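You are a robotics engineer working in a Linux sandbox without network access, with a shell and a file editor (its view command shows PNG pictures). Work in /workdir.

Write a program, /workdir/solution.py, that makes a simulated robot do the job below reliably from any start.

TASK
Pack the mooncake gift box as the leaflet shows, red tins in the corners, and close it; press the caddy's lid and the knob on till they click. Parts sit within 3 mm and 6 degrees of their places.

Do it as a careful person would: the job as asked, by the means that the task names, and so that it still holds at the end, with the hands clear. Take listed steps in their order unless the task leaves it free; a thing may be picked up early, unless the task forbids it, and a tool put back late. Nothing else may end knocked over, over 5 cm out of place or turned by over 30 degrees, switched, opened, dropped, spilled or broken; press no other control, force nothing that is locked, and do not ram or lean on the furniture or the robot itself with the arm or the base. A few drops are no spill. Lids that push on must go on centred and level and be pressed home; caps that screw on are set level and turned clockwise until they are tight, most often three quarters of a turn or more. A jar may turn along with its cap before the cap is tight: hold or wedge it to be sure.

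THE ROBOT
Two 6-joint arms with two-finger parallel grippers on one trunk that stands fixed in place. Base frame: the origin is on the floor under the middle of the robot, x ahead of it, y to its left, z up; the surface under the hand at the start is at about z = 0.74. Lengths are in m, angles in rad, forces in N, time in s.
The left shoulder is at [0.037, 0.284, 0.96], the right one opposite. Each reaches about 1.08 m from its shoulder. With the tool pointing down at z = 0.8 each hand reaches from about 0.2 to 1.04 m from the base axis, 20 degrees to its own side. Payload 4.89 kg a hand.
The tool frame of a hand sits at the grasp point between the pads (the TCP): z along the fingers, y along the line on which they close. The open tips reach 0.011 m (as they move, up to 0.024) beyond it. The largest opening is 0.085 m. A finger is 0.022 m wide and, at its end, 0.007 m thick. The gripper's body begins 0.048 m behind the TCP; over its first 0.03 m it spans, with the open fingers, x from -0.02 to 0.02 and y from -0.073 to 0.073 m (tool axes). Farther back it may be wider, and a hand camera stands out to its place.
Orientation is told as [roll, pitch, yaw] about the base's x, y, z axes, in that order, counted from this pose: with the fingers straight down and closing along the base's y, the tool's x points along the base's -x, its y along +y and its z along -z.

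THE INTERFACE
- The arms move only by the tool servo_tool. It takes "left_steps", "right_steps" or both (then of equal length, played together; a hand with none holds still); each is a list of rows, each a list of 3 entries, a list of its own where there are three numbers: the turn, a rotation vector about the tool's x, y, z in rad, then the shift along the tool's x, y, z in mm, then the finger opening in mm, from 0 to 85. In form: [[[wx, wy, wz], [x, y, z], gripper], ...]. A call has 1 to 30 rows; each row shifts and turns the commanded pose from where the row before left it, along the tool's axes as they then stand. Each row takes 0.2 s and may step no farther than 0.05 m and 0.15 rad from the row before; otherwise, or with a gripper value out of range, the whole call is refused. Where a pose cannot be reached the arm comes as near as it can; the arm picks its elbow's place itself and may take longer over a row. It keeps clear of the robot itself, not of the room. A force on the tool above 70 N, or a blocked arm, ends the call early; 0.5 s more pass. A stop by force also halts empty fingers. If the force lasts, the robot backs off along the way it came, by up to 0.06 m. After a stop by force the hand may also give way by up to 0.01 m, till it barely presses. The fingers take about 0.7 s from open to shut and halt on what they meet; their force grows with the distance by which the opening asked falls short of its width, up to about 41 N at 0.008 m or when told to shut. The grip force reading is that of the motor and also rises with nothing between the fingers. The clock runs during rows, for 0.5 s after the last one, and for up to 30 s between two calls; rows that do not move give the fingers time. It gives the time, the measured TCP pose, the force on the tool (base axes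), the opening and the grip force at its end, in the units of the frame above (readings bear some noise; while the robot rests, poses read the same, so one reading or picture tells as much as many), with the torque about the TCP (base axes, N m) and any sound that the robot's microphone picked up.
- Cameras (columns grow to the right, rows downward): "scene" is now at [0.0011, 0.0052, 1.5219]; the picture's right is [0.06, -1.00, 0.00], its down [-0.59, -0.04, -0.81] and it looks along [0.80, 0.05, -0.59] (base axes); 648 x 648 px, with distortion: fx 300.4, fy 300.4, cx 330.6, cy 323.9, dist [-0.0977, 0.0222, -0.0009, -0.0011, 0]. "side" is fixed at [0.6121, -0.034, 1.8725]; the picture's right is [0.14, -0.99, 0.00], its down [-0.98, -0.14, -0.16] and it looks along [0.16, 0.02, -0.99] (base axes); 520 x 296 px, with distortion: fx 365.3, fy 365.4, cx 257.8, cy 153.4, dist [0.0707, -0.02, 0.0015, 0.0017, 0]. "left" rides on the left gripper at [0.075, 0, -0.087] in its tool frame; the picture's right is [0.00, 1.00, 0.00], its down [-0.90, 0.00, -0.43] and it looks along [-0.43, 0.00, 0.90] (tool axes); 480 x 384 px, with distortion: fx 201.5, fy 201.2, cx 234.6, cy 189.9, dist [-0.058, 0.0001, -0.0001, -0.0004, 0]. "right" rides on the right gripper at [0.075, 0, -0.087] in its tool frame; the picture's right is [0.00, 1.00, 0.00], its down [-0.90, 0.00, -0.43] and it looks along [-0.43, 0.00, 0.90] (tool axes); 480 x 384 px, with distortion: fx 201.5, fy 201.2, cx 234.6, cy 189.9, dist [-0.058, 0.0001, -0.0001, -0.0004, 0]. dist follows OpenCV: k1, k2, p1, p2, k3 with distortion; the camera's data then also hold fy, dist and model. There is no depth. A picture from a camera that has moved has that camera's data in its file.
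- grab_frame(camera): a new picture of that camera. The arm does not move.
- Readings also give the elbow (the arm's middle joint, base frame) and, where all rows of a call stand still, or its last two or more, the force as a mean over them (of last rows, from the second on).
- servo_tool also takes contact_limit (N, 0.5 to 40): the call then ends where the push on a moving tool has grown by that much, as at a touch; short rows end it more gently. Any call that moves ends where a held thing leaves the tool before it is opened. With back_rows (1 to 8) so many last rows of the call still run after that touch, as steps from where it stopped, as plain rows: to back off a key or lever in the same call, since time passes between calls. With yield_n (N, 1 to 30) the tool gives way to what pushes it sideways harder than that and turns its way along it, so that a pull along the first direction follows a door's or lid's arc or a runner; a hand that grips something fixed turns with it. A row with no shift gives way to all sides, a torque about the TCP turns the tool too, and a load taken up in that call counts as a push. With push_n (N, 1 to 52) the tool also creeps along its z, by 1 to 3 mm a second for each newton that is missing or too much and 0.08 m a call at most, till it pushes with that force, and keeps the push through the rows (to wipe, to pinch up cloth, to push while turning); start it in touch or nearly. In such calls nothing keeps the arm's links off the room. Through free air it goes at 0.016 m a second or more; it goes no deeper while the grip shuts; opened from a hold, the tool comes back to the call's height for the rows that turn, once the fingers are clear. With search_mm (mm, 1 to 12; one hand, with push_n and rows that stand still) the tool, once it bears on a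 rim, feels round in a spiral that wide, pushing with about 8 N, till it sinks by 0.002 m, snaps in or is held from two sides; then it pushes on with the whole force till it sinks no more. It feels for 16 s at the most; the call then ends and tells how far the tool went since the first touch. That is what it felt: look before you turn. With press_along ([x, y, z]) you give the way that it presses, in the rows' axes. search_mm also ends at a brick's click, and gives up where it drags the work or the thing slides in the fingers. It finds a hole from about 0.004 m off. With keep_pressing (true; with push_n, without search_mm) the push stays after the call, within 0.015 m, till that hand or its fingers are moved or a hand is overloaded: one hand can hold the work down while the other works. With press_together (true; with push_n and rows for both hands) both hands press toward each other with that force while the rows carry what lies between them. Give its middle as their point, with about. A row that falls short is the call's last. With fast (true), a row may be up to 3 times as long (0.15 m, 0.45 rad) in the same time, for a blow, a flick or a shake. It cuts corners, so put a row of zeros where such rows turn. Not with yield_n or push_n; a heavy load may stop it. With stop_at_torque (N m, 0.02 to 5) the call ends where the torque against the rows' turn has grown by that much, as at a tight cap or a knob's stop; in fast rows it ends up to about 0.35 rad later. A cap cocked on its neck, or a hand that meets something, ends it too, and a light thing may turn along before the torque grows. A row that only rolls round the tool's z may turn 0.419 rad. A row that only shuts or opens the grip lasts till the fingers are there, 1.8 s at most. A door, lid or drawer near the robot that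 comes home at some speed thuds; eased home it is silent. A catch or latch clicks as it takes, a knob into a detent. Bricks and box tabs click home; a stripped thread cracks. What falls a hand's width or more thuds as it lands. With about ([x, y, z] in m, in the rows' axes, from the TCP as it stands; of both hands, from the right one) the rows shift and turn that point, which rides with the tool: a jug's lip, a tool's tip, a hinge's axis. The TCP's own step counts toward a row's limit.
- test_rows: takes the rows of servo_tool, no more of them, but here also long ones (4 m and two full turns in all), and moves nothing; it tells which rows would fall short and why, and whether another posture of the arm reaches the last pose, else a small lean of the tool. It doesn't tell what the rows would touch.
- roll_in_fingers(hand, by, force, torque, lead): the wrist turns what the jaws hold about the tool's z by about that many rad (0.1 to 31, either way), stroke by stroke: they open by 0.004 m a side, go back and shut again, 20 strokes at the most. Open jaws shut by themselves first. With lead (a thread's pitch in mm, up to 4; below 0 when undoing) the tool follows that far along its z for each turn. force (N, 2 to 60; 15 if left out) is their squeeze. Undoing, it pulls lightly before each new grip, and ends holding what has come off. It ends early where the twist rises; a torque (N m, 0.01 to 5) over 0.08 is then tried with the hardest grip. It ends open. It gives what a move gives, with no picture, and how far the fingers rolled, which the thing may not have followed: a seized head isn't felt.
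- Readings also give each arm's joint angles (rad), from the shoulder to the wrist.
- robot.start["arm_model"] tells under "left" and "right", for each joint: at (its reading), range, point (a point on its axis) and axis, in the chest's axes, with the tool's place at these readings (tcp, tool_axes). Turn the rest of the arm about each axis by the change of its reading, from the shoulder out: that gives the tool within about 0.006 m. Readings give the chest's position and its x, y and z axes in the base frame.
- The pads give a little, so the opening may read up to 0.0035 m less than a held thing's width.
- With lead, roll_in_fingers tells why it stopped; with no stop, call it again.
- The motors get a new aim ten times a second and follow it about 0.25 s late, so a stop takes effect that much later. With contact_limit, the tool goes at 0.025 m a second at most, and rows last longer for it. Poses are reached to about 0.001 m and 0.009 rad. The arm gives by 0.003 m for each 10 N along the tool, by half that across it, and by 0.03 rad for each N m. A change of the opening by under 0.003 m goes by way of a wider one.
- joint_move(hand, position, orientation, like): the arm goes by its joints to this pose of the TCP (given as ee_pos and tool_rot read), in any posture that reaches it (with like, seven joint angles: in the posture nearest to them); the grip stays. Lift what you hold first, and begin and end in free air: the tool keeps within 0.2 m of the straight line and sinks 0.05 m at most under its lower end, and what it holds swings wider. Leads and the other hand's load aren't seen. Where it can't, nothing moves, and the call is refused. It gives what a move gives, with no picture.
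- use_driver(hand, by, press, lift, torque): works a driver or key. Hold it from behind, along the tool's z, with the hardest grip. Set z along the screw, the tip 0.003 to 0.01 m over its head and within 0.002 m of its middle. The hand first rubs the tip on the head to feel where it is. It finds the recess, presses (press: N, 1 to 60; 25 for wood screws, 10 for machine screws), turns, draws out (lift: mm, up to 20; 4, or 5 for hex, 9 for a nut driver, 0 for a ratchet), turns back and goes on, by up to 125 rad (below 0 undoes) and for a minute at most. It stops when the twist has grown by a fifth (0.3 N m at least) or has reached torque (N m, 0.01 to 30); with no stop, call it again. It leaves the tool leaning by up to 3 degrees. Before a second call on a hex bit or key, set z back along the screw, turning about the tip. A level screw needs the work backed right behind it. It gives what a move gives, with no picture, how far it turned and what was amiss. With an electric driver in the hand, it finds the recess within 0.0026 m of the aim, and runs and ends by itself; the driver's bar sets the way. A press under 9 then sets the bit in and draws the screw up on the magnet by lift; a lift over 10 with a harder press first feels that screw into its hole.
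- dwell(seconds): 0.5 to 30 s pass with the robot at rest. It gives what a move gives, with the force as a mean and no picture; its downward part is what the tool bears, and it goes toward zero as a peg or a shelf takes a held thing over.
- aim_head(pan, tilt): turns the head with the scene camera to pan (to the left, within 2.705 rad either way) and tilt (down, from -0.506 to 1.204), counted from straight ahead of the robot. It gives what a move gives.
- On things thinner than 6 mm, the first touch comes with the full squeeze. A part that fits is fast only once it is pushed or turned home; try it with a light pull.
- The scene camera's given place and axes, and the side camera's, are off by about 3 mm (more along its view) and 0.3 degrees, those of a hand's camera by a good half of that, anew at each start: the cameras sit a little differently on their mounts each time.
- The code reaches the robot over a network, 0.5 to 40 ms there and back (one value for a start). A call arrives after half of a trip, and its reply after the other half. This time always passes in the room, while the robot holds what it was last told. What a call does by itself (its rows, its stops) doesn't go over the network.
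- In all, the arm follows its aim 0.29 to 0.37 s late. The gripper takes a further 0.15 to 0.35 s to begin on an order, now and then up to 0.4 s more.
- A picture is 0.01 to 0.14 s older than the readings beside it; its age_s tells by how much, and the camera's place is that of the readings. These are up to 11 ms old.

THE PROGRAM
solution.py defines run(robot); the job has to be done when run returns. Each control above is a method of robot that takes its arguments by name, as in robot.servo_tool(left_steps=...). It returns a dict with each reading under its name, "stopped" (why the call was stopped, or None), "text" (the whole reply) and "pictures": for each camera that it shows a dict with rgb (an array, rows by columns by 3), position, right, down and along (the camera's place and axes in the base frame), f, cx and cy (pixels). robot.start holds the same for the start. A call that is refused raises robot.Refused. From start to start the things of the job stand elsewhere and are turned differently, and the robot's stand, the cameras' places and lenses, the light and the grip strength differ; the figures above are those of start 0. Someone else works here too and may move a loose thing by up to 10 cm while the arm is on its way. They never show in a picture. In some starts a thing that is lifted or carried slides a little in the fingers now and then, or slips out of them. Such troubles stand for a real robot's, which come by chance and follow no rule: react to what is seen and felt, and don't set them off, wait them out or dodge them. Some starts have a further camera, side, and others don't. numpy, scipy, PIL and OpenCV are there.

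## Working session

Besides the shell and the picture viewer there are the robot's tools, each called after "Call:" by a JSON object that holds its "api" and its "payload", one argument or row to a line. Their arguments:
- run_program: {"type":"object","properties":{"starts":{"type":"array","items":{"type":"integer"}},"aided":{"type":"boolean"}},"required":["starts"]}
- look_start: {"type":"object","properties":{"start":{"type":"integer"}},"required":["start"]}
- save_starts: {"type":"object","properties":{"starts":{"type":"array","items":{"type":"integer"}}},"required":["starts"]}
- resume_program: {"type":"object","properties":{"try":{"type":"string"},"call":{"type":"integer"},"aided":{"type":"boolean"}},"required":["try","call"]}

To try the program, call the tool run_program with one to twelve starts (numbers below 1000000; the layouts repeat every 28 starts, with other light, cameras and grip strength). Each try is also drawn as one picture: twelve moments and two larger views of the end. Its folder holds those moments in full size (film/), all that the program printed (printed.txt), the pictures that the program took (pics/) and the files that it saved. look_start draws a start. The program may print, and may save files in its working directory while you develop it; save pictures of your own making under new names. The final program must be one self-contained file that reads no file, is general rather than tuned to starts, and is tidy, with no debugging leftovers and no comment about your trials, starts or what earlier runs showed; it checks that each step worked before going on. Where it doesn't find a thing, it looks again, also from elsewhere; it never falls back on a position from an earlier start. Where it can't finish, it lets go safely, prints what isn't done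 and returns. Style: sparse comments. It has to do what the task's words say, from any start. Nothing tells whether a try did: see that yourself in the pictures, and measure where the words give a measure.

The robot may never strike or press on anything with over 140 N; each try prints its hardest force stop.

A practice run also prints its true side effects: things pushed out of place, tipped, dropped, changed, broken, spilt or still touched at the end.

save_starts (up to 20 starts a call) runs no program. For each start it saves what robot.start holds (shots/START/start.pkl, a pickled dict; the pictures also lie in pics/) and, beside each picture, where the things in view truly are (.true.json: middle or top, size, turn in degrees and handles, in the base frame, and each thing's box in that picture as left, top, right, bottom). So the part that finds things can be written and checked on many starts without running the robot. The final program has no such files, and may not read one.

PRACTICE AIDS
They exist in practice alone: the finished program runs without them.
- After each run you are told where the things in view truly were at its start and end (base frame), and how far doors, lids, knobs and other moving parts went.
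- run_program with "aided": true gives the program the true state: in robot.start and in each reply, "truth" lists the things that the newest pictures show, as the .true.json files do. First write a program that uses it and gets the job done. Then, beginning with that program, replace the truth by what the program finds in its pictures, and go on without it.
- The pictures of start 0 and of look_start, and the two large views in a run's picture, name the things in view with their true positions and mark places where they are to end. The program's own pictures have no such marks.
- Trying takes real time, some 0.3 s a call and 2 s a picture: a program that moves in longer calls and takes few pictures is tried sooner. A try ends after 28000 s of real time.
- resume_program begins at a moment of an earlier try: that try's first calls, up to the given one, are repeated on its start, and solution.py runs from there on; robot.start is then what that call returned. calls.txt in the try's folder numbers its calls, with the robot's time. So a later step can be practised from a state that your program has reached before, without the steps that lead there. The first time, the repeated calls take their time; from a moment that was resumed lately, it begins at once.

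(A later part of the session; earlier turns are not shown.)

View /workdir/pics/m_scene.png

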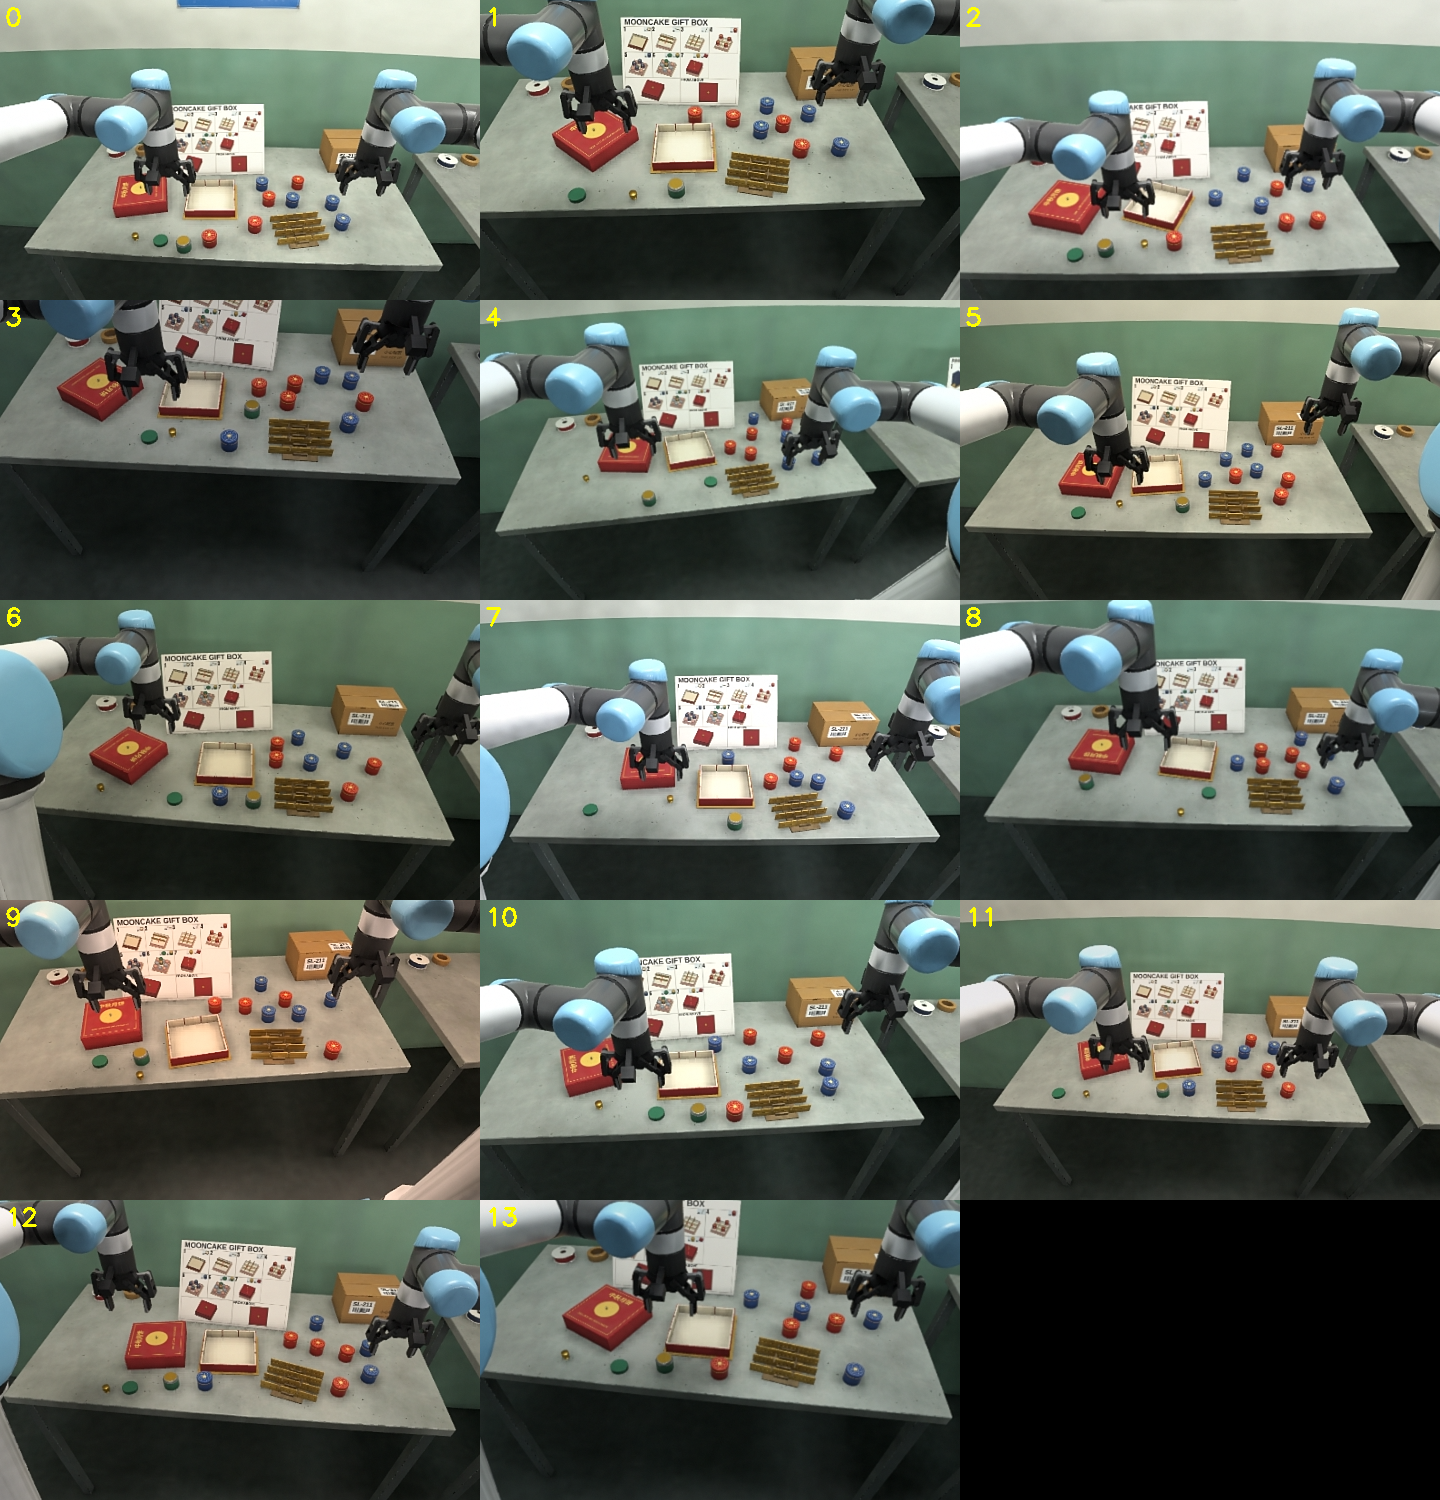

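```bash
mkdir -p /workdir/dev; cd /workdir; cat > dev/base.py <<'EOF'
import numpy as np, cv2, pickle, time
from scipy.spatial.transform import Rotation as Rot

R0 = np.diag([-1.0, 1.0, -1.0])

def rpy(r, p, y):
    return Rot.from_euler('xyz', [r, p, y]).as_matrix() @ R0

class Ex:
    def __init__(s, robot):
        s.r = robot; s.last = robot.start; s.grip = {'left': 85., 'right': 85.}; s.n = 0
        for h in s.grip: s.grip[h] = min(85., 1000*s.last[h+'_width'])
    def pose(s, h):
        return np.array(s.last[h+'_ee_pos']), rpy(*s.last[h+'_tool_rot'])
    def rows(s, h, p1, R1, step=0.045, turn=0.14, g=None):
        p0, Ra = s.pose(h)
        w = Rot.from_matrix(Ra.T @ R1).as_rotvec()
        d = np.asarray(p1) - p0
        n = max(1, int(np.ceil(max(np.linalg.norm(d)/step, np.linalg.norm(w)/turn))))
        out = []
        if g is not None: s.grip[h] = g
        for i in range(n):
            Ri = Ra @ Rot.from_rotvec(w*i/n).as_matrix()
            out.append([list(map(float, w/n)), list(map(float, Ri.T @ d/n*1000)), float(s.grip[h])])
        return out
    def servo(s, h, rows, **kw):
        for i in range(0, len(rows), 30):
            s.last = s.r.servo_tool(**{h+'_steps': rows[i:i+30]}, **kw)
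        return s.last
    def move(s, h, p1, R1, step=0.045, g=None, **kw):
        r = s.servo(h, s.rows(h, p1, R1, step=step, g=g), **kw)
        p, R = s.pose(h)
        print('move', h, np.round(p1, 4), 'err', np.round((p-p1)*1000, 1), np.round(Rot.from_matrix(R @ R1.T).as_rotvec(), 4), 'F', r[h+'_wrist_force'], 'w', r[h+'_width'], r['stopped'], list(r.get('pictures', {})), 't', r['time_s'])
        return r
    def setgrip(s, h, g):
        s.grip[h] = g
        r = s.servo(h, [[[0,0,0],[0,0,0],float(g)]])
        print('grip', h, g, r[h+'_width'], r[h+'_grip_force'], r[h+'_wrist_force'], r[h+'_ee_pos'])
        return r
    def snap(s, cam, name):
        r = s.r.grab_frame(camera=cam)
        p = r['pictures'][cam]
        pickle.dump({k: v for k, v in r.items()}, open(f'{name}.pkl', 'wb'))
        return r
EOF
cat > dev/ex1.py <<'EOF'
def run(robot):
    e = Ex(robot)
    print(robot.start.get('truth'))
    print([a for a in dir(robot) if not a.startswith('_')])
    r = e.move('left', [0.80, 0.18, 0.95], rpy(0, -0.6, 0))
    print(r['text'])
    r = e.snap('left', 'a1'); print(r['text']); print(r.keys())
    e.move('left', [0.92, 0.18, 0.88], rpy(0, -0.75, 0))
    e.snap('left', 'a2')
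    e.move('left', [0.97, 0.25, 0.90], rpy(0, -0.75, 0))
    e.snap('left', 'a3')
    e.move('left', [0.97, 0.11, 0.90], rpy(0, -0.75, 0))
    e.snap('left', 'a4')
    e.move('left', [0.88, 0.18, 0.90], rpy(0, 0, 0))
    e.snap('left', 'a5')
    e.move('left', [0.88, 0.18, 0.84], rpy(0, 0, 0))
    e.snap('left', 'a6')
    e.move('left', [0.88, 0.48, 0.88], rpy(0, 0, 0))
    e.snap('left', 'a7')
    e.move('left', [0.72, 0.26, 0.83], rpy(0, 0, 0))
    e.snap('left', 'a8')
    e.move('right', [0.72, -0.15, 0.86], rpy(0, 0, 0))
    e.snap('right', 'a9')
    e.move('right', [0.66, -0.15, 0.82], rpy(0, -0.3, 0))
    e.snap('right', 'a10')
    e.move('right', [0.85, -0.05, 0.84], rpy(0, 0, 0))
    e.snap('right', 'a11')
EOF
cat dev/base.py dev/ex1.py > solution.py
```

```text
(no output)
```

Call:
{"api": "run_program", "payload": {
  "starts": [3],
  "aided": true
}}

```text
start 3: the program ran to its end; ended at 20 s after 22 calls; force stops 0; side effects: none; picture: runs/003_start3/film.png
truly, at the start (base frame, m): mooncake box base middle [0.88, 0.181, 0.758], turned 180.0 degrees; slotted card divider middle [0.653, -0.148, 0.759], turned -91.0 degrees; slotted card divider middle [0.689, -0.148, 0.759], turned -91.0 degrees; slotted card divider middle [0.725, -0.149, 0.759], turned -91.0 degrees; slotted card divider middle [0.761, -0.149, 0.759], turned -91.0 degrees; lotus mooncake tin middle [0.917, -0.029, 0.762], turned -127.0 degrees; lotus mooncake tin middle [0.87, -0.362, 0.762], turned 47.0 degrees; lotus mooncake tin middle [0.857, -0.119, 0.762], turned -22.0 degrees; lotus mooncake tin middle [0.94, -0.145, 0.762], turned 12.0 degrees; bean mooncake tin middle [0.676, 0.052, 0.762], turned -29.0 degrees; bean mooncake tin middle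 [0.771, -0.299, 0.762], turned -132.0 degrees; bean mooncake tin middle [0.997, -0.241, 0.762], turned 114.0 degrees; bean mooncake tin middle [0.975, -0.335, 0.762], turned -139.0 degrees; tea caddy middle [0.814, -0.009, 0.76], turned -108.0 degrees; mooncake box lid middle [0.886, 0.485, 0.771], turned 150.0 degrees; tea caddy lid middle [0.694, 0.287, 0.746], turned -65.0 degrees
truly, at the end (base frame, m): mooncake box base middle [0.88, 0.181, 0.758], turned 180.0 degrees; slotted card divider middle [0.653, -0.148, 0.759], turned -91.0 degrees; slotted card divider middle [0.689, -0.148, 0.759], turned -91.0 degrees; slotted card divider middle [0.725, -0.149, 0.759], turned -91.0 degrees; slotted card divider middle [0.761, -0.149, 0.759], turned -91.0 degrees; lotus mooncake tin middle [0.917, -0.029, 0.762], turned -127.0 degrees; lotus mooncake tin middle [0.87, -0.362, 0.762], turned 47.0 degrees; lotus mooncake tin middle [0.857, -0.119, 0.762], turned -22.0 degrees; lotus mooncake tin middle [0.94, -0.145, 0.762], turned 12.0 degrees; bean mooncake tin middle [0.676, 0.052, 0.762], turned -29.0 degrees; bean mooncake tin middle [0.771, -0.299, 0.762], turned -132.0 degrees; bean mooncake tin middle [0.997, -0.241, 0.762], turned 114.0 degrees; bean mooncake tin middle [0.975, -0.335, 0.762], turned -139.0 degrees; tea caddy middle [0.814, -0.009, 0.76], turned -108.0 degrees; mooncake box lid middle [0.886, 0.485, 0.771], turned 150.0 degrees; tea caddy lid middle [0.694, 0.287, 0.746], turned -65.0 degrees
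lt': 0, 'foot_top_z': [0.74, 0.78]}, {'name': 'mooncake box lid', 'centre': [0.886, 0.485, 0.771], 'size': [0.192, 0.192, 0.062], 'yaw': 150.0, 'tilt': 0, 'foot_top_z': [0.74, 0.801]}, {'name': 'tea caddy lid', 'centre': [0.694, 0.287, 0.746], 'size': [0.05, 0.05, 0.012], 'yaw': -65.0, 'tilt': 0, 'foot_top_z': [0.74, 0.752]}]
['Refused', 'start']
move left [0.8  0.18 0.95] err [-0.9 -0.2  0.5] [0.0016 0.007  0.0031] F [0.0, -0.2, 0.3] w 0.0851 None [] t 2.1
time_s: 2.1
left_ee_pos: [0.7991, 0.1798, 0.9505]
left_tool_rot: [0.002, -0.593, 0.002]
left_wrist_force: [0.0, -0.2, 0.3]
left_ft_torque: [0.01, 0.03, 0.01]
left_width: 0.0851
left_grip_force: 0.0
left_joint angles: [0.171, 0.571, 0.0, 1.602, 2.758, 1.669, 0.145]
left_elbow: [0.2848, 0.3751, 1.3166]
right_ee_pos: [0.5889, -0.2617, 1.0892]
right_tool_rot: [0.0, 0.0, -0.002]
right_wrist_force: [-0.9, 0.4, 0.0]
right_ft_torque: [0.03, -0.03, 0.0]
right_width: 0.0853
right_grip_force: 0.1
right_joint angles: [0.045, 0.112, 0.0, 1.592, 1.702, 1.571, 0.047]
right_elbow: [0.1055, -0.4108, 1.3825]
left joints allow a turn about the tool's z of: [3.142, -2.793]
chest position: [-0.0003, -0.0002, 0.96]
chest axes: [[1.0, -0.0001, 0.0003], [0.0001, 1.0, 0.0], [-0.0003, 0.0, 1.0]]
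head pan, tilt: [0.061, 0.913]
taken
dict_keys(['stopped', 'text', 'taken', 'truth', 'pictures'])
move left [0.92 0.18 0.88] err [ 1.4  0.3 -0.5] [-0.0029 -0.      0.0003] F [-0.4, -0.1, 1.0] w 0.0851 None [] t 3.5
move left [0.97 0.25 0.9 ] err [-0.2  0.5  1.2] [ 0.0036 -0.005  -0.0016] F [0.1, 0.5, 0.2] w 0.0851 None [] t 4.7
move left [0.97 0.11 0.9 ] err [-1.1  0.7  0.6] [-0.0036 -0.004  -0.0014] F [0.6, 0.4, 0.2] w 0.0851 None [] t 6.1
move left [0.88 0.18 0.9 ] err [ 0.3 -1.9  0.4] [0.001 0.    0.   ] F [0.0, -0.4, -0.7] w 0.0851 None [] t 8.1
move left [0.88 0.18 0.84] err [ 0.4 -0.9 -0.2] [ 0.003  0.002 -0.   ] F [-0.3, 0.1, -0.6] w 0.0851 None [] t 9.1
move left [0.88 0.48 0.88] err [-0.2  0.2 -0.3] [-0.002  0.    -0.001] F [0.4, -0.3, 0.1] w 0.0851 None [] t 11.1
move left [0.72 0.26 0.83] err [-0.1  0.3 -2.2] [ 0.004 -0.002  0.   ] F [0.3, 0.0, -0.6] w 0.0851 None [] t 13.1
move right [ 0.72 -0.15  0.86] err [-1.6 -2.3  0.1] [ 0.     0.    -0.002] F [-0.5, -0.9, -0.3] w 0.0853 None [] t 15.9
move right [ 0.66 -0.15  0.82] err [ 0.7  1.7 -0.3] [ 0.0048 -0.     -0.0005] F [-0.2, -0.2, 0.1] w 0.0853 None [] t 17.9
move right [ 0.85 -0.05  0.84] err [0.3 0.4 0.7] [ 0.    -0.002  0.   ] F [-0.4, -0.3, -0.3] w 0.0853 None [] t 20.4
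```

```bash
cd /workdir; ls -R runs/003_start3 | head -80; cat runs/003_start3/calls.txt; cat > dev/mont.py <<'EOF'
import sys, cv2, numpy as np, pickle
def load(p):
    if p.endswith('.pkl'):
        d = pickle.load(open(p,'rb'))
        d = list(d['pictures'].values())[0] if 'pictures' in d else d
        return d['rgb'][..., ::-1].copy()
    return cv2.imread(p)
out, scale, cols = sys.argv[1], float(sys.argv[2]), int(sys.argv[3])
ims = []
for p in sys.argv[4:]:
    crop = None
    if ':' in p:
        p, c = p.split(':'); crop = list(map(int, c.split(',')))
    im = load(p)
    if crop: im = im[crop[1]:crop[3], crop[0]:crop[2]]
    im = cv2.resize(im, None, fx=scale, fy=scale, interpolation=cv2.INTER_CUBIC if scale>1 else cv2.INTER_AREA)
    cv2.putText(im, '/'.join(p.split('/')[-1:]), (4, 14), 0, 0.45, (0,255,255), 1)
    ims.append(im)
H = max(i.shape[0] for i in ims); W = max(i.shape[1] for i in ims)
ims = [cv2.copyMakeBorder(i,0,H-i.shape[0],0,W-i.shape[1],cv2.BORDER_CONSTANT) for i in ims]
while len(ims) % cols: ims.append(np.zeros_like(ims[0]))
cv2.imwrite(out, np.vstack([np.hstack(ims[i:i+cols]) for i in range(0,len(ims),cols)]))
EOF
d=runs/003_start3; f=$(find $d -name a1.pkl | xargs dirname); python3 dev/mont.py pics/m.png 1.7 2 $f/a1.pkl $f/a2.pkl $f/a3.pkl $f/a4.pkl
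```

```text
runs/003_start3:
a1.pkl
a10.pkl
a11.pkl
a2.pkl
a3.pkl
a4.pkl
a5.pkl
a6.pkl
a7.pkl
a8.pkl
a9.pkl
calls.txt
film
film.png
pics
printed.txt
solution.py

runs/003_start3/film:
00_0s.png
01_0s.png
02_6s.png
03_6s.png
04_6s.png
05_13s.png
06_13s.png
07_20s.png
08_20s.png
09_20s.png
10_20s.png
11_20s.png

runs/003_start3/pics:
000_left.json
000_left.png
000_right.json
000_right.png
000_scene.json
000_scene.png
000_side.json
000_side.png
002_left.json
002_left.png
004_left.json
004_left.png
006_left.json
006_left.png
009_left.json
009_left.png
011_left.json
011_left.png
013_left.json
013_left.png
015_left.json
015_left.png
018_left.json
018_left.png
020_right.json
020_right.png
022_right.json
022_right.png
025_right.json
025_right.png
1 2.1 s servo_tool
2 2.1 s grab_frame
3 3.5 s servo_tool
4 3.5 s grab_frame
5 4.7 s servo_tool
6 4.7 s grab_frame
7 6.1 s servo_tool
8 6.1 s grab_frame
9 8.1 s servo_tool
10 8.1 s grab_frame
11 9.1 s servo_tool
12 9.1 s grab_frame
13 11.1 s servo_tool
14 11.1 s grab_frame
15 13.1 s servo_tool
16 13.1 s grab_frame
17 15.9 s servo_tool
18 15.9 s grab_frame
19 17.9 s servo_tool
20 17.9 s grab_frame
21 20.4 s servo_tool
22 20.4 s grab_frame
```

View /workdir/pics/m.png

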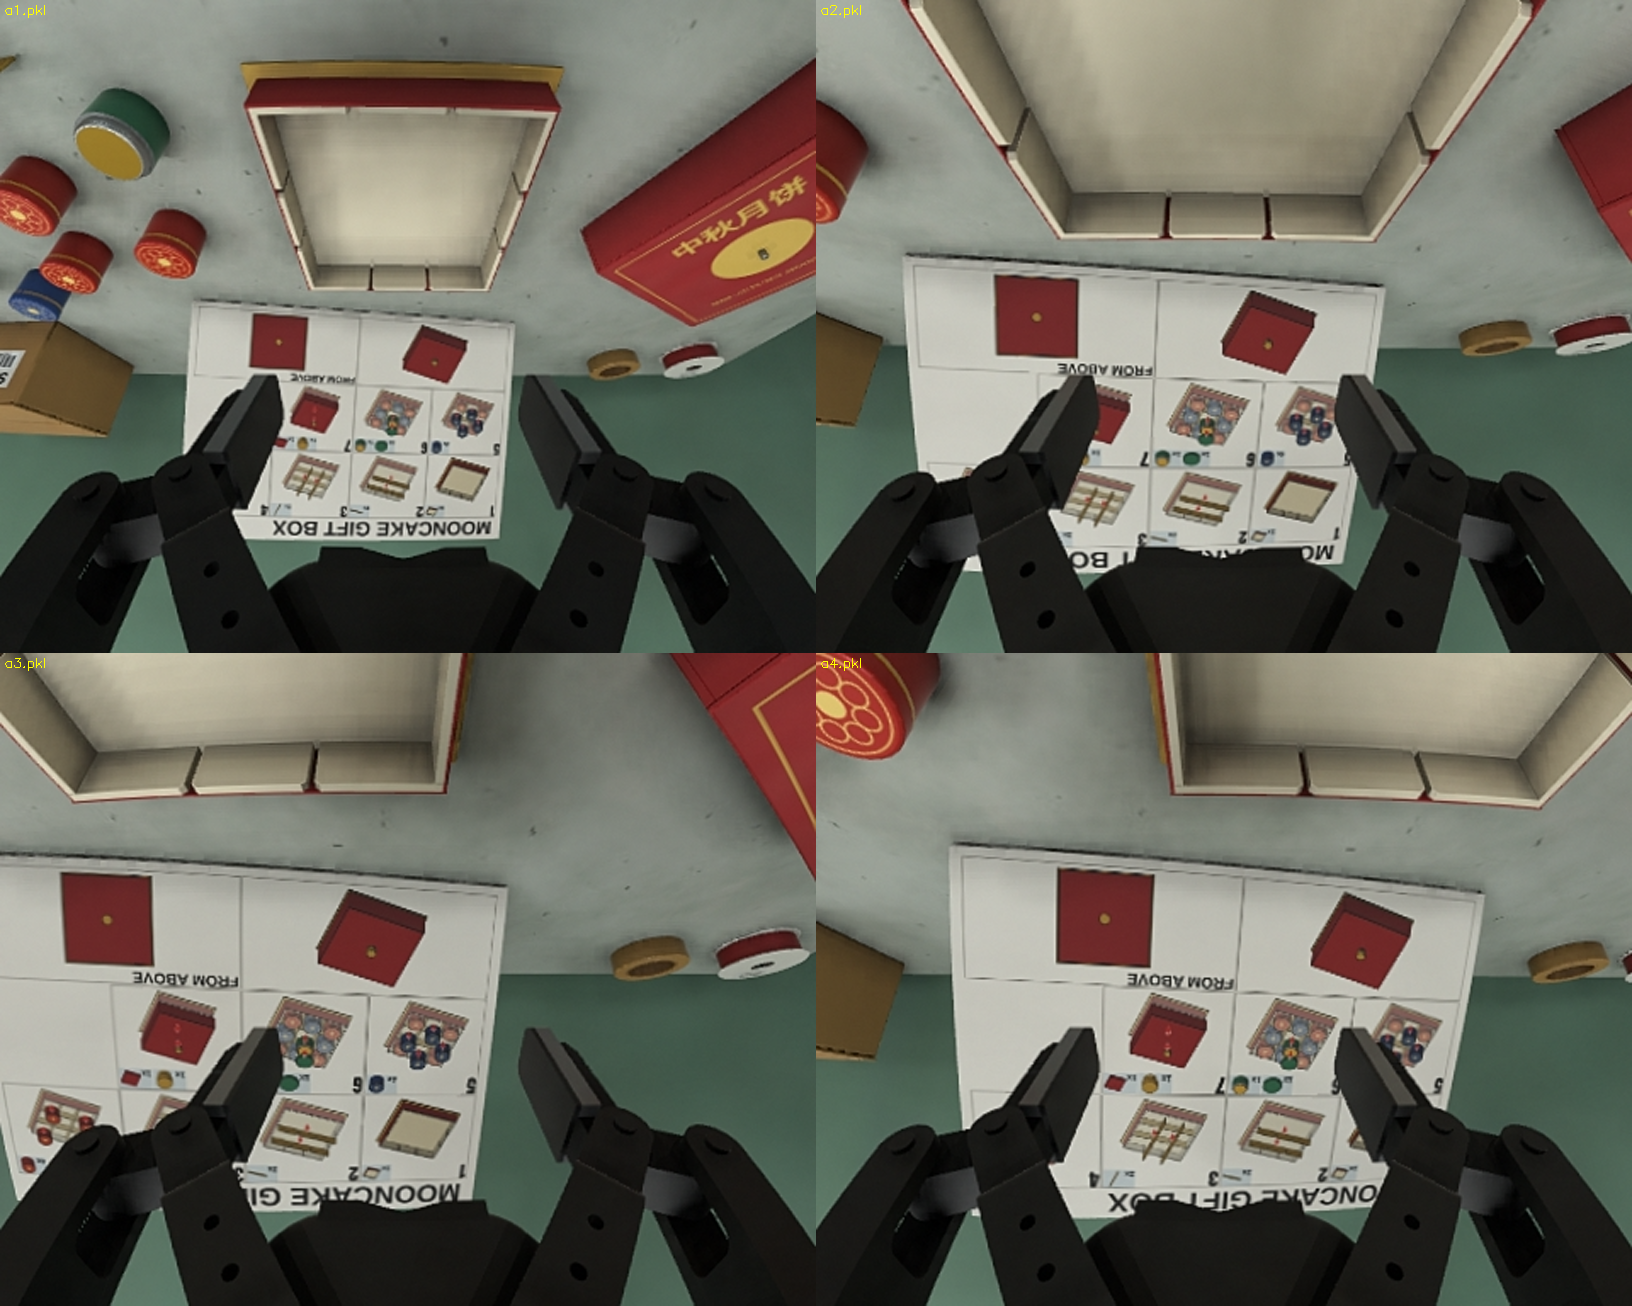

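```bash
cd /workdir; f=runs/003_start3; python3 dev/mont.py pics/m.png 1.7 2 $f/a5.pkl $f/a6.pkl $f/a7.pkl $f/a8.pkl;  python3 dev/mont.py pics/m2.png 1.7 2 $f/a9.pkl $f/a10.pkl $f/a11.pkl
```

```text
(no output)
```

View /workdir/pics/m.png

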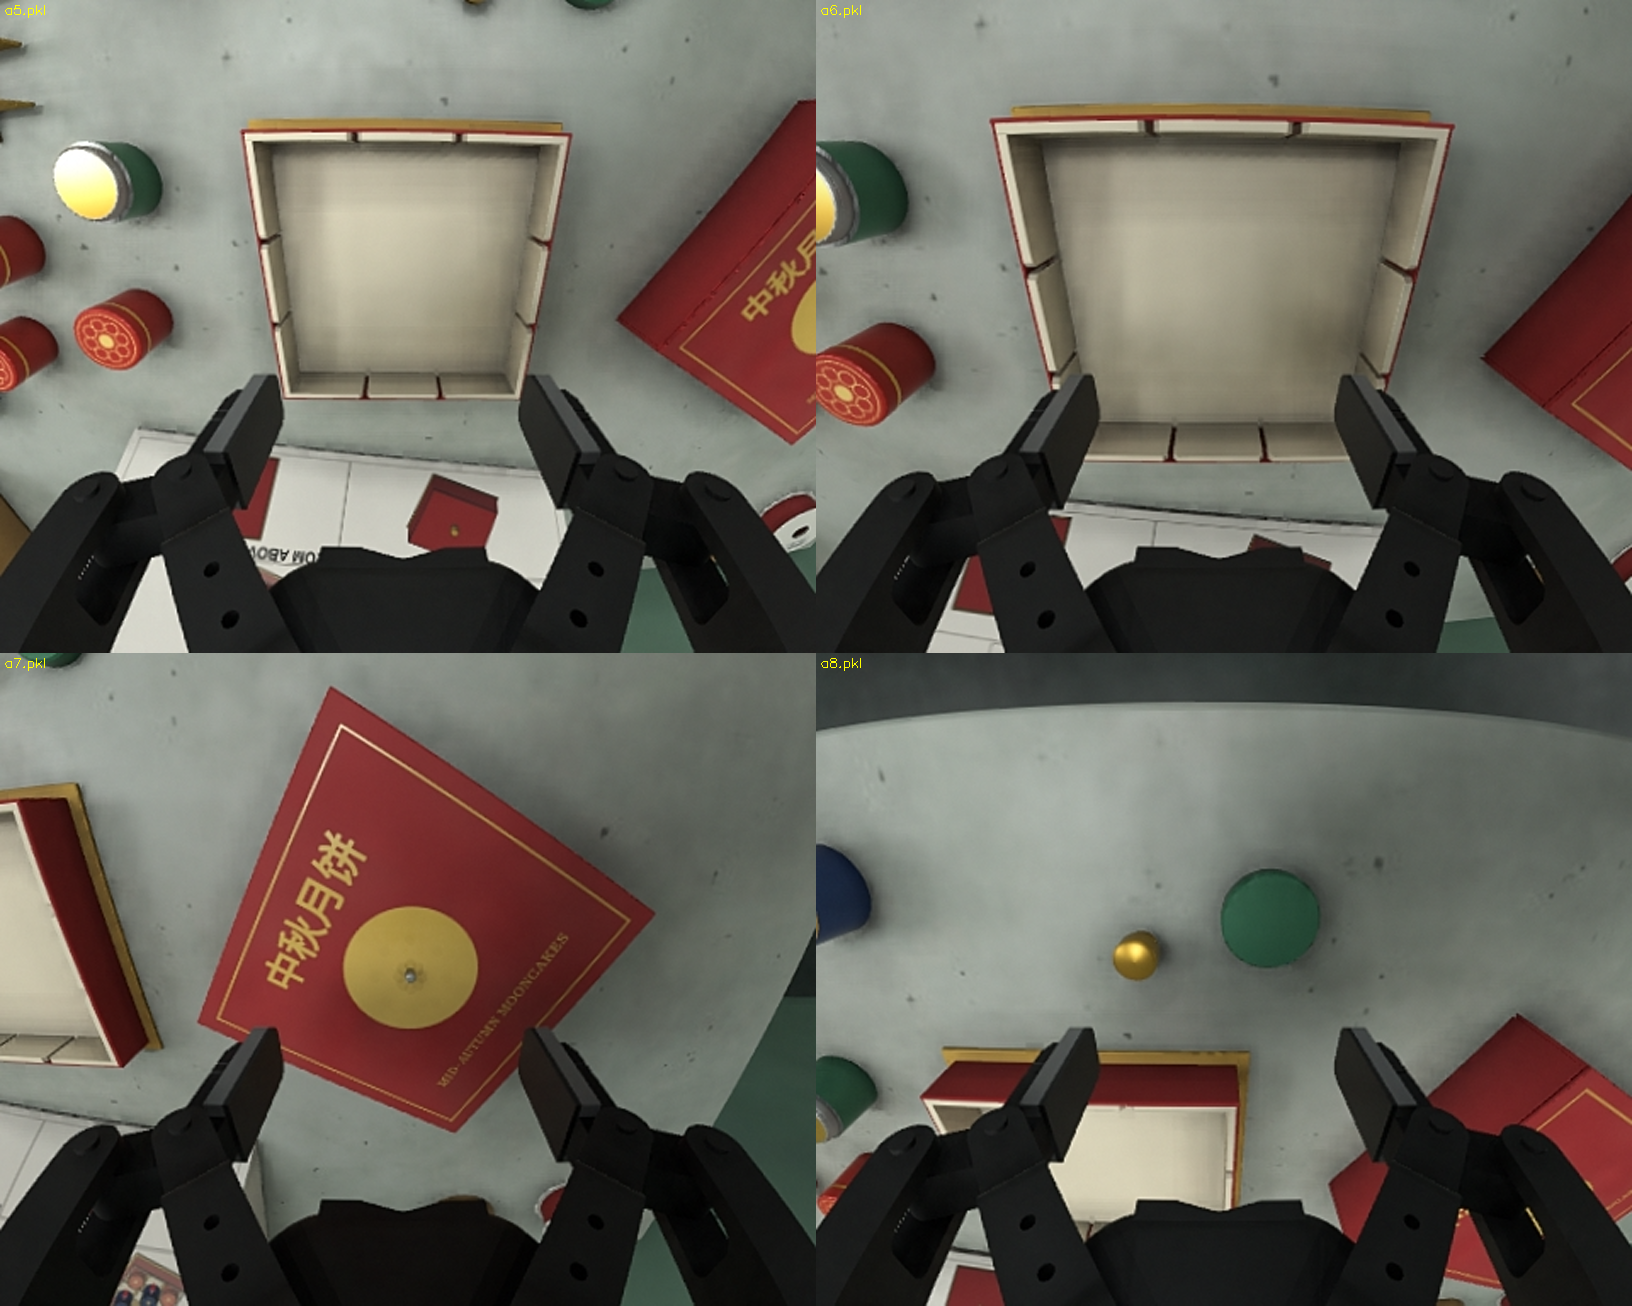

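View /workdir/pics/m2.png

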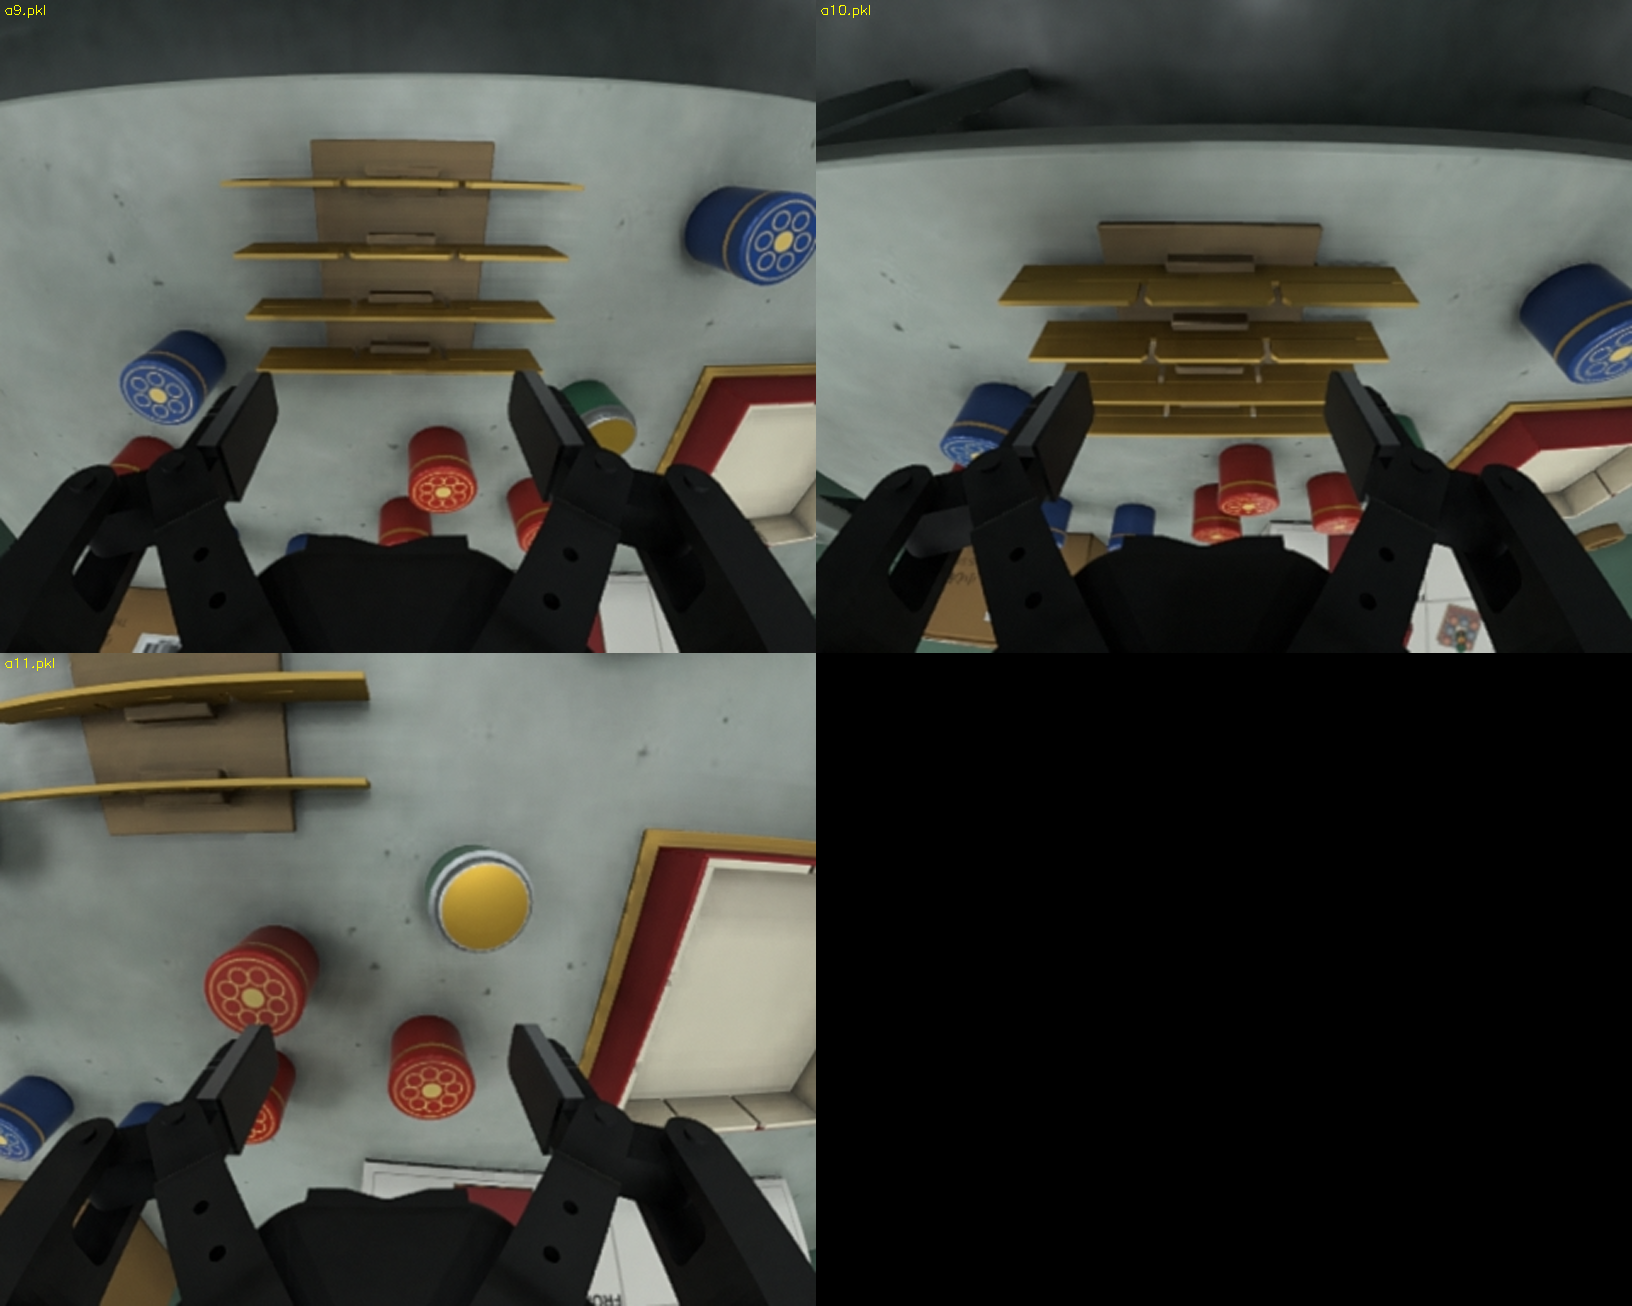

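Call:
{"api": "look_start", "payload": {
  "start": 3
}}

```text
time_s: 0.0
left_ee_pos: [0.5267, 0.1919, 1.0505]
left_tool_rot: [0.0, 0.0, 0.0]
left_wrist_force: [1.1, -0.5, -0.5]
left_ft_torque: [0.0, 0.03, 0.0]
left_width: 0.0851
left_grip_force: 0.1
left_joint angles: [0.194, 0.049, 0.0, 1.759, 1.808, 1.571, 0.194]
left_elbow: [0.0815, 0.4083, 1.388]
right_ee_pos: [0.5893, -0.2617, 1.0889]
right_tool_rot: [0.0, 0.0, 0.0]
right_wrist_force: [-0.2, 0.4, -0.9]
right_ft_torque: [0.0, 0.0, 0.01]
right_width: 0.0853
right_grip_force: 0.1
right_joint angles: [0.045, 0.112, 0.0, 1.59, 1.702, 1.571, 0.047]
right_elbow: [0.1055, -0.4108, 1.3825]
chest position: [-0.0001, -0.0002, 0.96]
chest axes: [[1.0, -0.0004, 0.0], [0.0004, 1.0, 0.0], [0.0, 0.0, 1.0]]
head pan, tilt: [0.061, 0.913]
pictures: runs/004_start3/pics/000_scene.png, runs/004_start3/pics/000_right.png, runs/004_start3/pics/000_left.png, runs/004_start3/pics/000_side.png
```

```bash
cd /workdir; python3 -c "
import json
for s in [3,8,11,12,13]:
    seen={}
    for c in ['scene','side','left','right']:
        for t in json.load(open(f'shots/{s}/pics/000_{c}.true.json'))['things']:
            seen[(t['name'],tuple(t['centre']))]=t
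    print(s)
    for k,t in seen.items():
        if 'tin' not in k[0]: print('   ',t['name'],t['centre'],t['size'],t['yaw'],t['tilt'],t['foot_top_z'], {a:b for a,b in t.items() if a not in ['name','centre','size','yaw','tilt','foot_top_z','box']})
"; cat runs/003_start3/printed.txt | head -c 600; ls runs
```

```text
3
    mooncake box base [0.88, 0.181, 0.758] [0.2, 0.2, 0.037] 180.0 0 [0.74, 0.777] {}
    slotted card divider [0.653, -0.148, 0.759] [0.178, 0.002, 0.028] -91.0 0 [0.745, 0.773] {}
    slotted card divider [0.689, -0.148, 0.759] [0.178, 0.002, 0.028] -91.0 0 [0.745, 0.773] {}
    slotted card divider [0.725, -0.149, 0.759] [0.178, 0.002, 0.028] -91.0 180 [0.745, 0.773] {}
    slotted card divider [0.761, -0.149, 0.759] [0.178, 0.002, 0.028] -91.0 180 [0.745, 0.773] {}
    tea caddy [0.814, -0.009, 0.76] [0.049, 0.049, 0.04] -108.0 0 [0.74, 0.78] {}
    mooncake box lid [0.886, 0.485, 0.771] [0.192, 0.192, 0.062] 150.0 0 [0.74, 0.801] {}
    tea caddy lid [0.694, 0.287, 0.746] [0.05, 0.05, 0.012] -65.0 0 [0.74, 0.752] {}
8
    mooncake box base [0.897, 0.03, 0.758] [0.2, 0.2, 0.037] 81.0 0 [0.74, 0.777] {}
    slotted card divider [0.663, -0.259, 0.759] [0.178, 0.002, 0.028] -92.0 0 [0.745, 0.773] {}
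    slotted card divider [0.699, -0.26, 0.759] [0.178, 0.002, 0.028] -92.0 0 [0.745, 0.773] {}
    slotted card divider [0.735, -0.261, 0.759] [0.178, 0.002, 0.028] -92.0 180 [0.745, 0.773] {}
    slotted card divider [0.771, -0.263, 0.759] [0.178, 0.002, 0.028] -92.0 180 [0.745, 0.773] {}
    tea caddy [0.751, 0.385, 0.76] [0.049, 0.049, 0.04] -13.0 0 [0.74, 0.78] {}
    mooncake box lid [0.916, 0.363, 0.771] [0.192, 0.192, 0.062] 83.0 0 [0.74, 0.801] {}
    tea caddy lid [0.726, -0.04, 0.746] [0.05, 0.05, 0.012] 24.0 0 [0.74, 0.752] {}
11
    mooncake box base [0.888, 0.123, 0.758] [0.2, 0.2, 0.037] 12.0 0 [0.74, 0.777] {}
    slotted card divider [0.649, -0.137, 0.759] [0.178, 0.002, 0.028] -88.0 0 [0.745, 0.773] {}
    slotted card divider [0.685, -0.136, 0.759] [0.178, 0.002, 0.028] -88.0 0 [0.745, 0.773] {}
    slotted card divider [0.721, -0.135, 0.759] [0.178, 0.002, 0.028] -88.0 180 [0.745, 0.773] {}
    slotted card divider [0.757, -0.134, 0.759] [0.178, 0.002, 0.028] -88.0 180 [0.745, 0.773] {}
    tea caddy [0.702, 0.154, 0.76] [0.049, 0.049, 0.04] -72.0 0 [0.74, 0.78] {}
    mooncake box lid [0.882, 0.434, 0.771] [0.192, 0.192, 0.062] 24.0 0 [0.74, 0.801] {}
    tea caddy lid [0.675, 0.556, 0.746] [0.05, 0.05, 0.012] -103.0 0 [0.74, 0.752] {}
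12
    mooncake box base [0.865, 0.094, 0.758] [0.2, 0.2, 0.037] -87.0 0 [0.74, 0.777] {}
    slotted card divider [0.693, -0.103, 0.759] [0.178, 0.002, 0.028] -107.0 0 [0.745, 0.773] {}
    slotted card divider [0.728, -0.113, 0.759] [0.178, 0.002, 0.028] -107.0 0 [0.745, 0.773] {}
    slotted card divider [0.762, -0.124, 0.759] [0.178, 0.002, 0.028] -107.0 180 [0.745, 0.773] {}
    slotted card divider [0.797, -0.134, 0.759] [0.178, 0.002, 0.028] -107.0 180 [0.745, 0.773] {}
    tea caddy [0.701, 0.262, 0.76] [0.049, 0.049, 0.04] -76.0 0 [0.74, 0.78] {}
    mooncake box lid [0.866, 0.346, 0.771] [0.192, 0.192, 0.062] 9.0 0 [0.74, 0.801] {}
    tea caddy lid [0.673, 0.39, 0.746] [0.05, 0.05, 0.012] -35.0 0 [0.74, 0.752] {}
13
    mooncake box base [0.827, 0.138, 0.758] [0.2, 0.2, 0.037] -90.0 0 [0.74, 0.777] {}
    slotted card divider [0.679, -0.101, 0.759] [0.178, 0.002, 0.028] -101.0 0 [0.745, 0.773] {}
    slotted card divider [0.715, -0.107, 0.759] [0.178, 0.002, 0.028] -101.0 0 [0.745, 0.773] {}
    slotted card divider [0.75, -0.114, 0.759] [0.178, 0.002, 0.028] -101.0 180 [0.745, 0.773] {}
    slotted card divider [0.785, -0.121, 0.759] [0.178, 0.002, 0.028] -101.0 180 [0.745, 0.773] {}
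    tea caddy [0.677, 0.219, 0.76] [0.049, 0.049, 0.04] -128.0 0 [0.74, 0.78] {}
    mooncake box lid [0.846, 0.433, 0.771] [0.192, 0.192, 0.062] -116.0 0 [0.74, 0.801] {}
    tea caddy lid [0.66, 0.346, 0.746] [0.05, 0.05, 0.012] -116.0 0 [0.74, 0.752] {}
[{'name': 'mooncake box base', 'centre': [0.88, 0.181, 0.758], 'size': [0.2, 0.2, 0.037], 'yaw': 180.0, 'tilt': 0, 'foot_top_z': [0.74, 0.777]}, {'name': 'slotted card divider', 'centre': [0.653, -0.148, 0.759], 'size': [0.178, 0.002, 0.028], 'yaw': -91.0, 'tilt': 0, 'foot_top_z': [0.745, 0.773]}, {'name': 'slotted card divider', 'centre': [0.689, -0.148, 0.759], 'size': [0.178, 0.002, 0.028], 'yaw': -91.0, 'tilt': 0, 'foot_top_z': [0.745, 0.773]}, {'name': 'slotted card divider', 'centre': [0.725, -0.149, 0.759], 'size': [0.178, 0.002, 0.028], 'yaw': -91.0, 'tilt': 180, 'foot_top_z': [0.745, 001_start0
003_start3
004_start3
```

View /workdir/runs/003_start3/film.png

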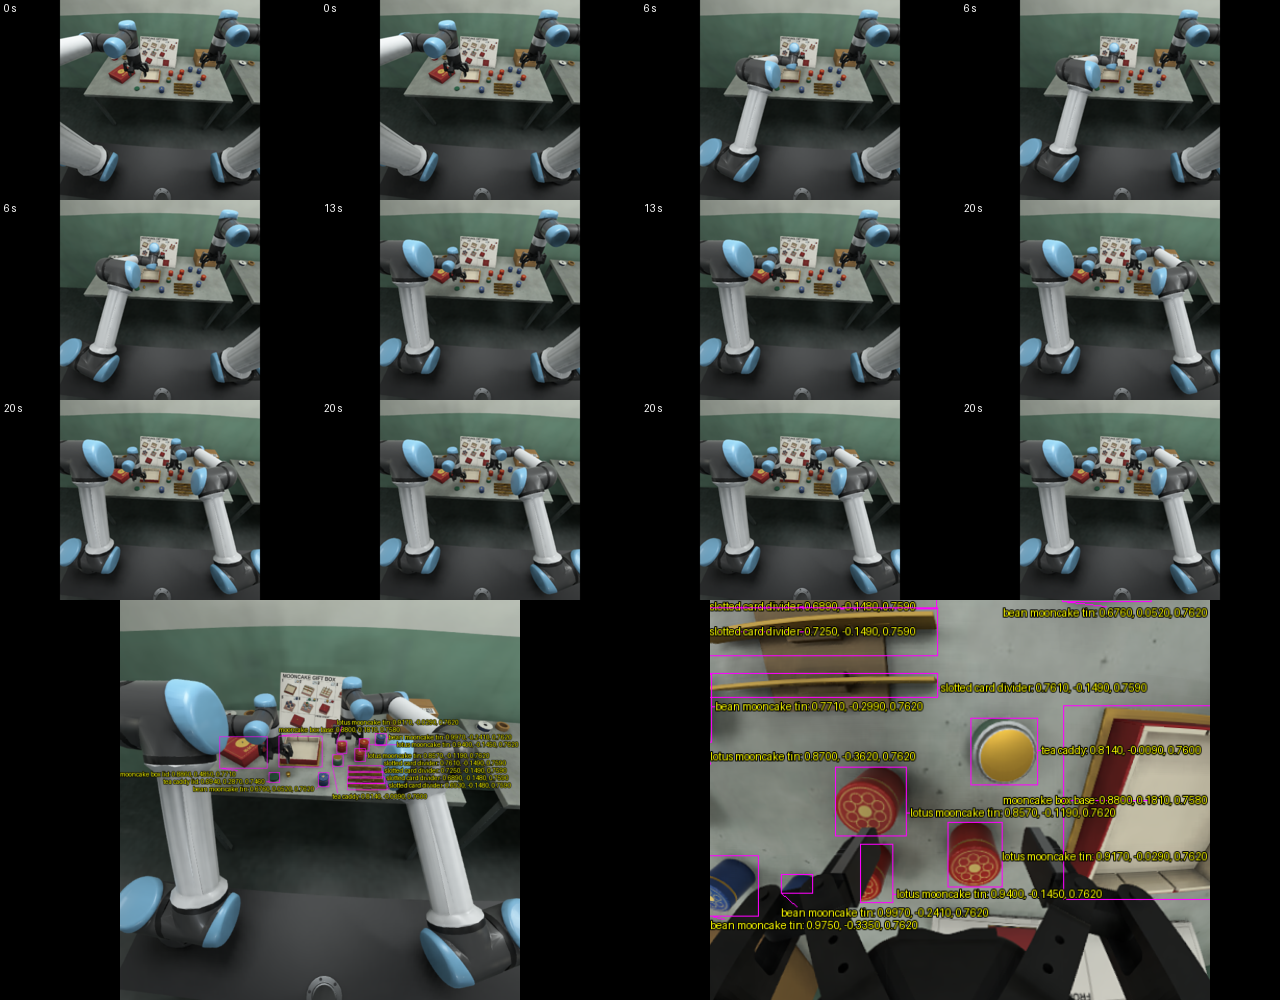

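```bash
cd /workdir; python3 dev/mont.py pics/m.png 2 1 runs/004_start3/pics/000_side.png runs/004_start3/pics/000_scene.png:80,100,600,400
python3 - <<'EOF'
import pickle, cv2, numpy as np
a=pickle.load(open('runs/003_start3/a4.pkl','rb'))['pictures']['left']['rgb'][...,::-1]
b=pickle.load(open('runs/003_start3/a3.pkl','rb'))['pictures']['left']['rgb'][...,::-1]
a=cv2.resize(a[110:340,70:400][::-1,::-1],None,fx=4,fy=4,interpolation=cv2.INTER_CUBIC)
cv2.imwrite('pics/m2.png',a)
EOF
```

```text
(no output)
```

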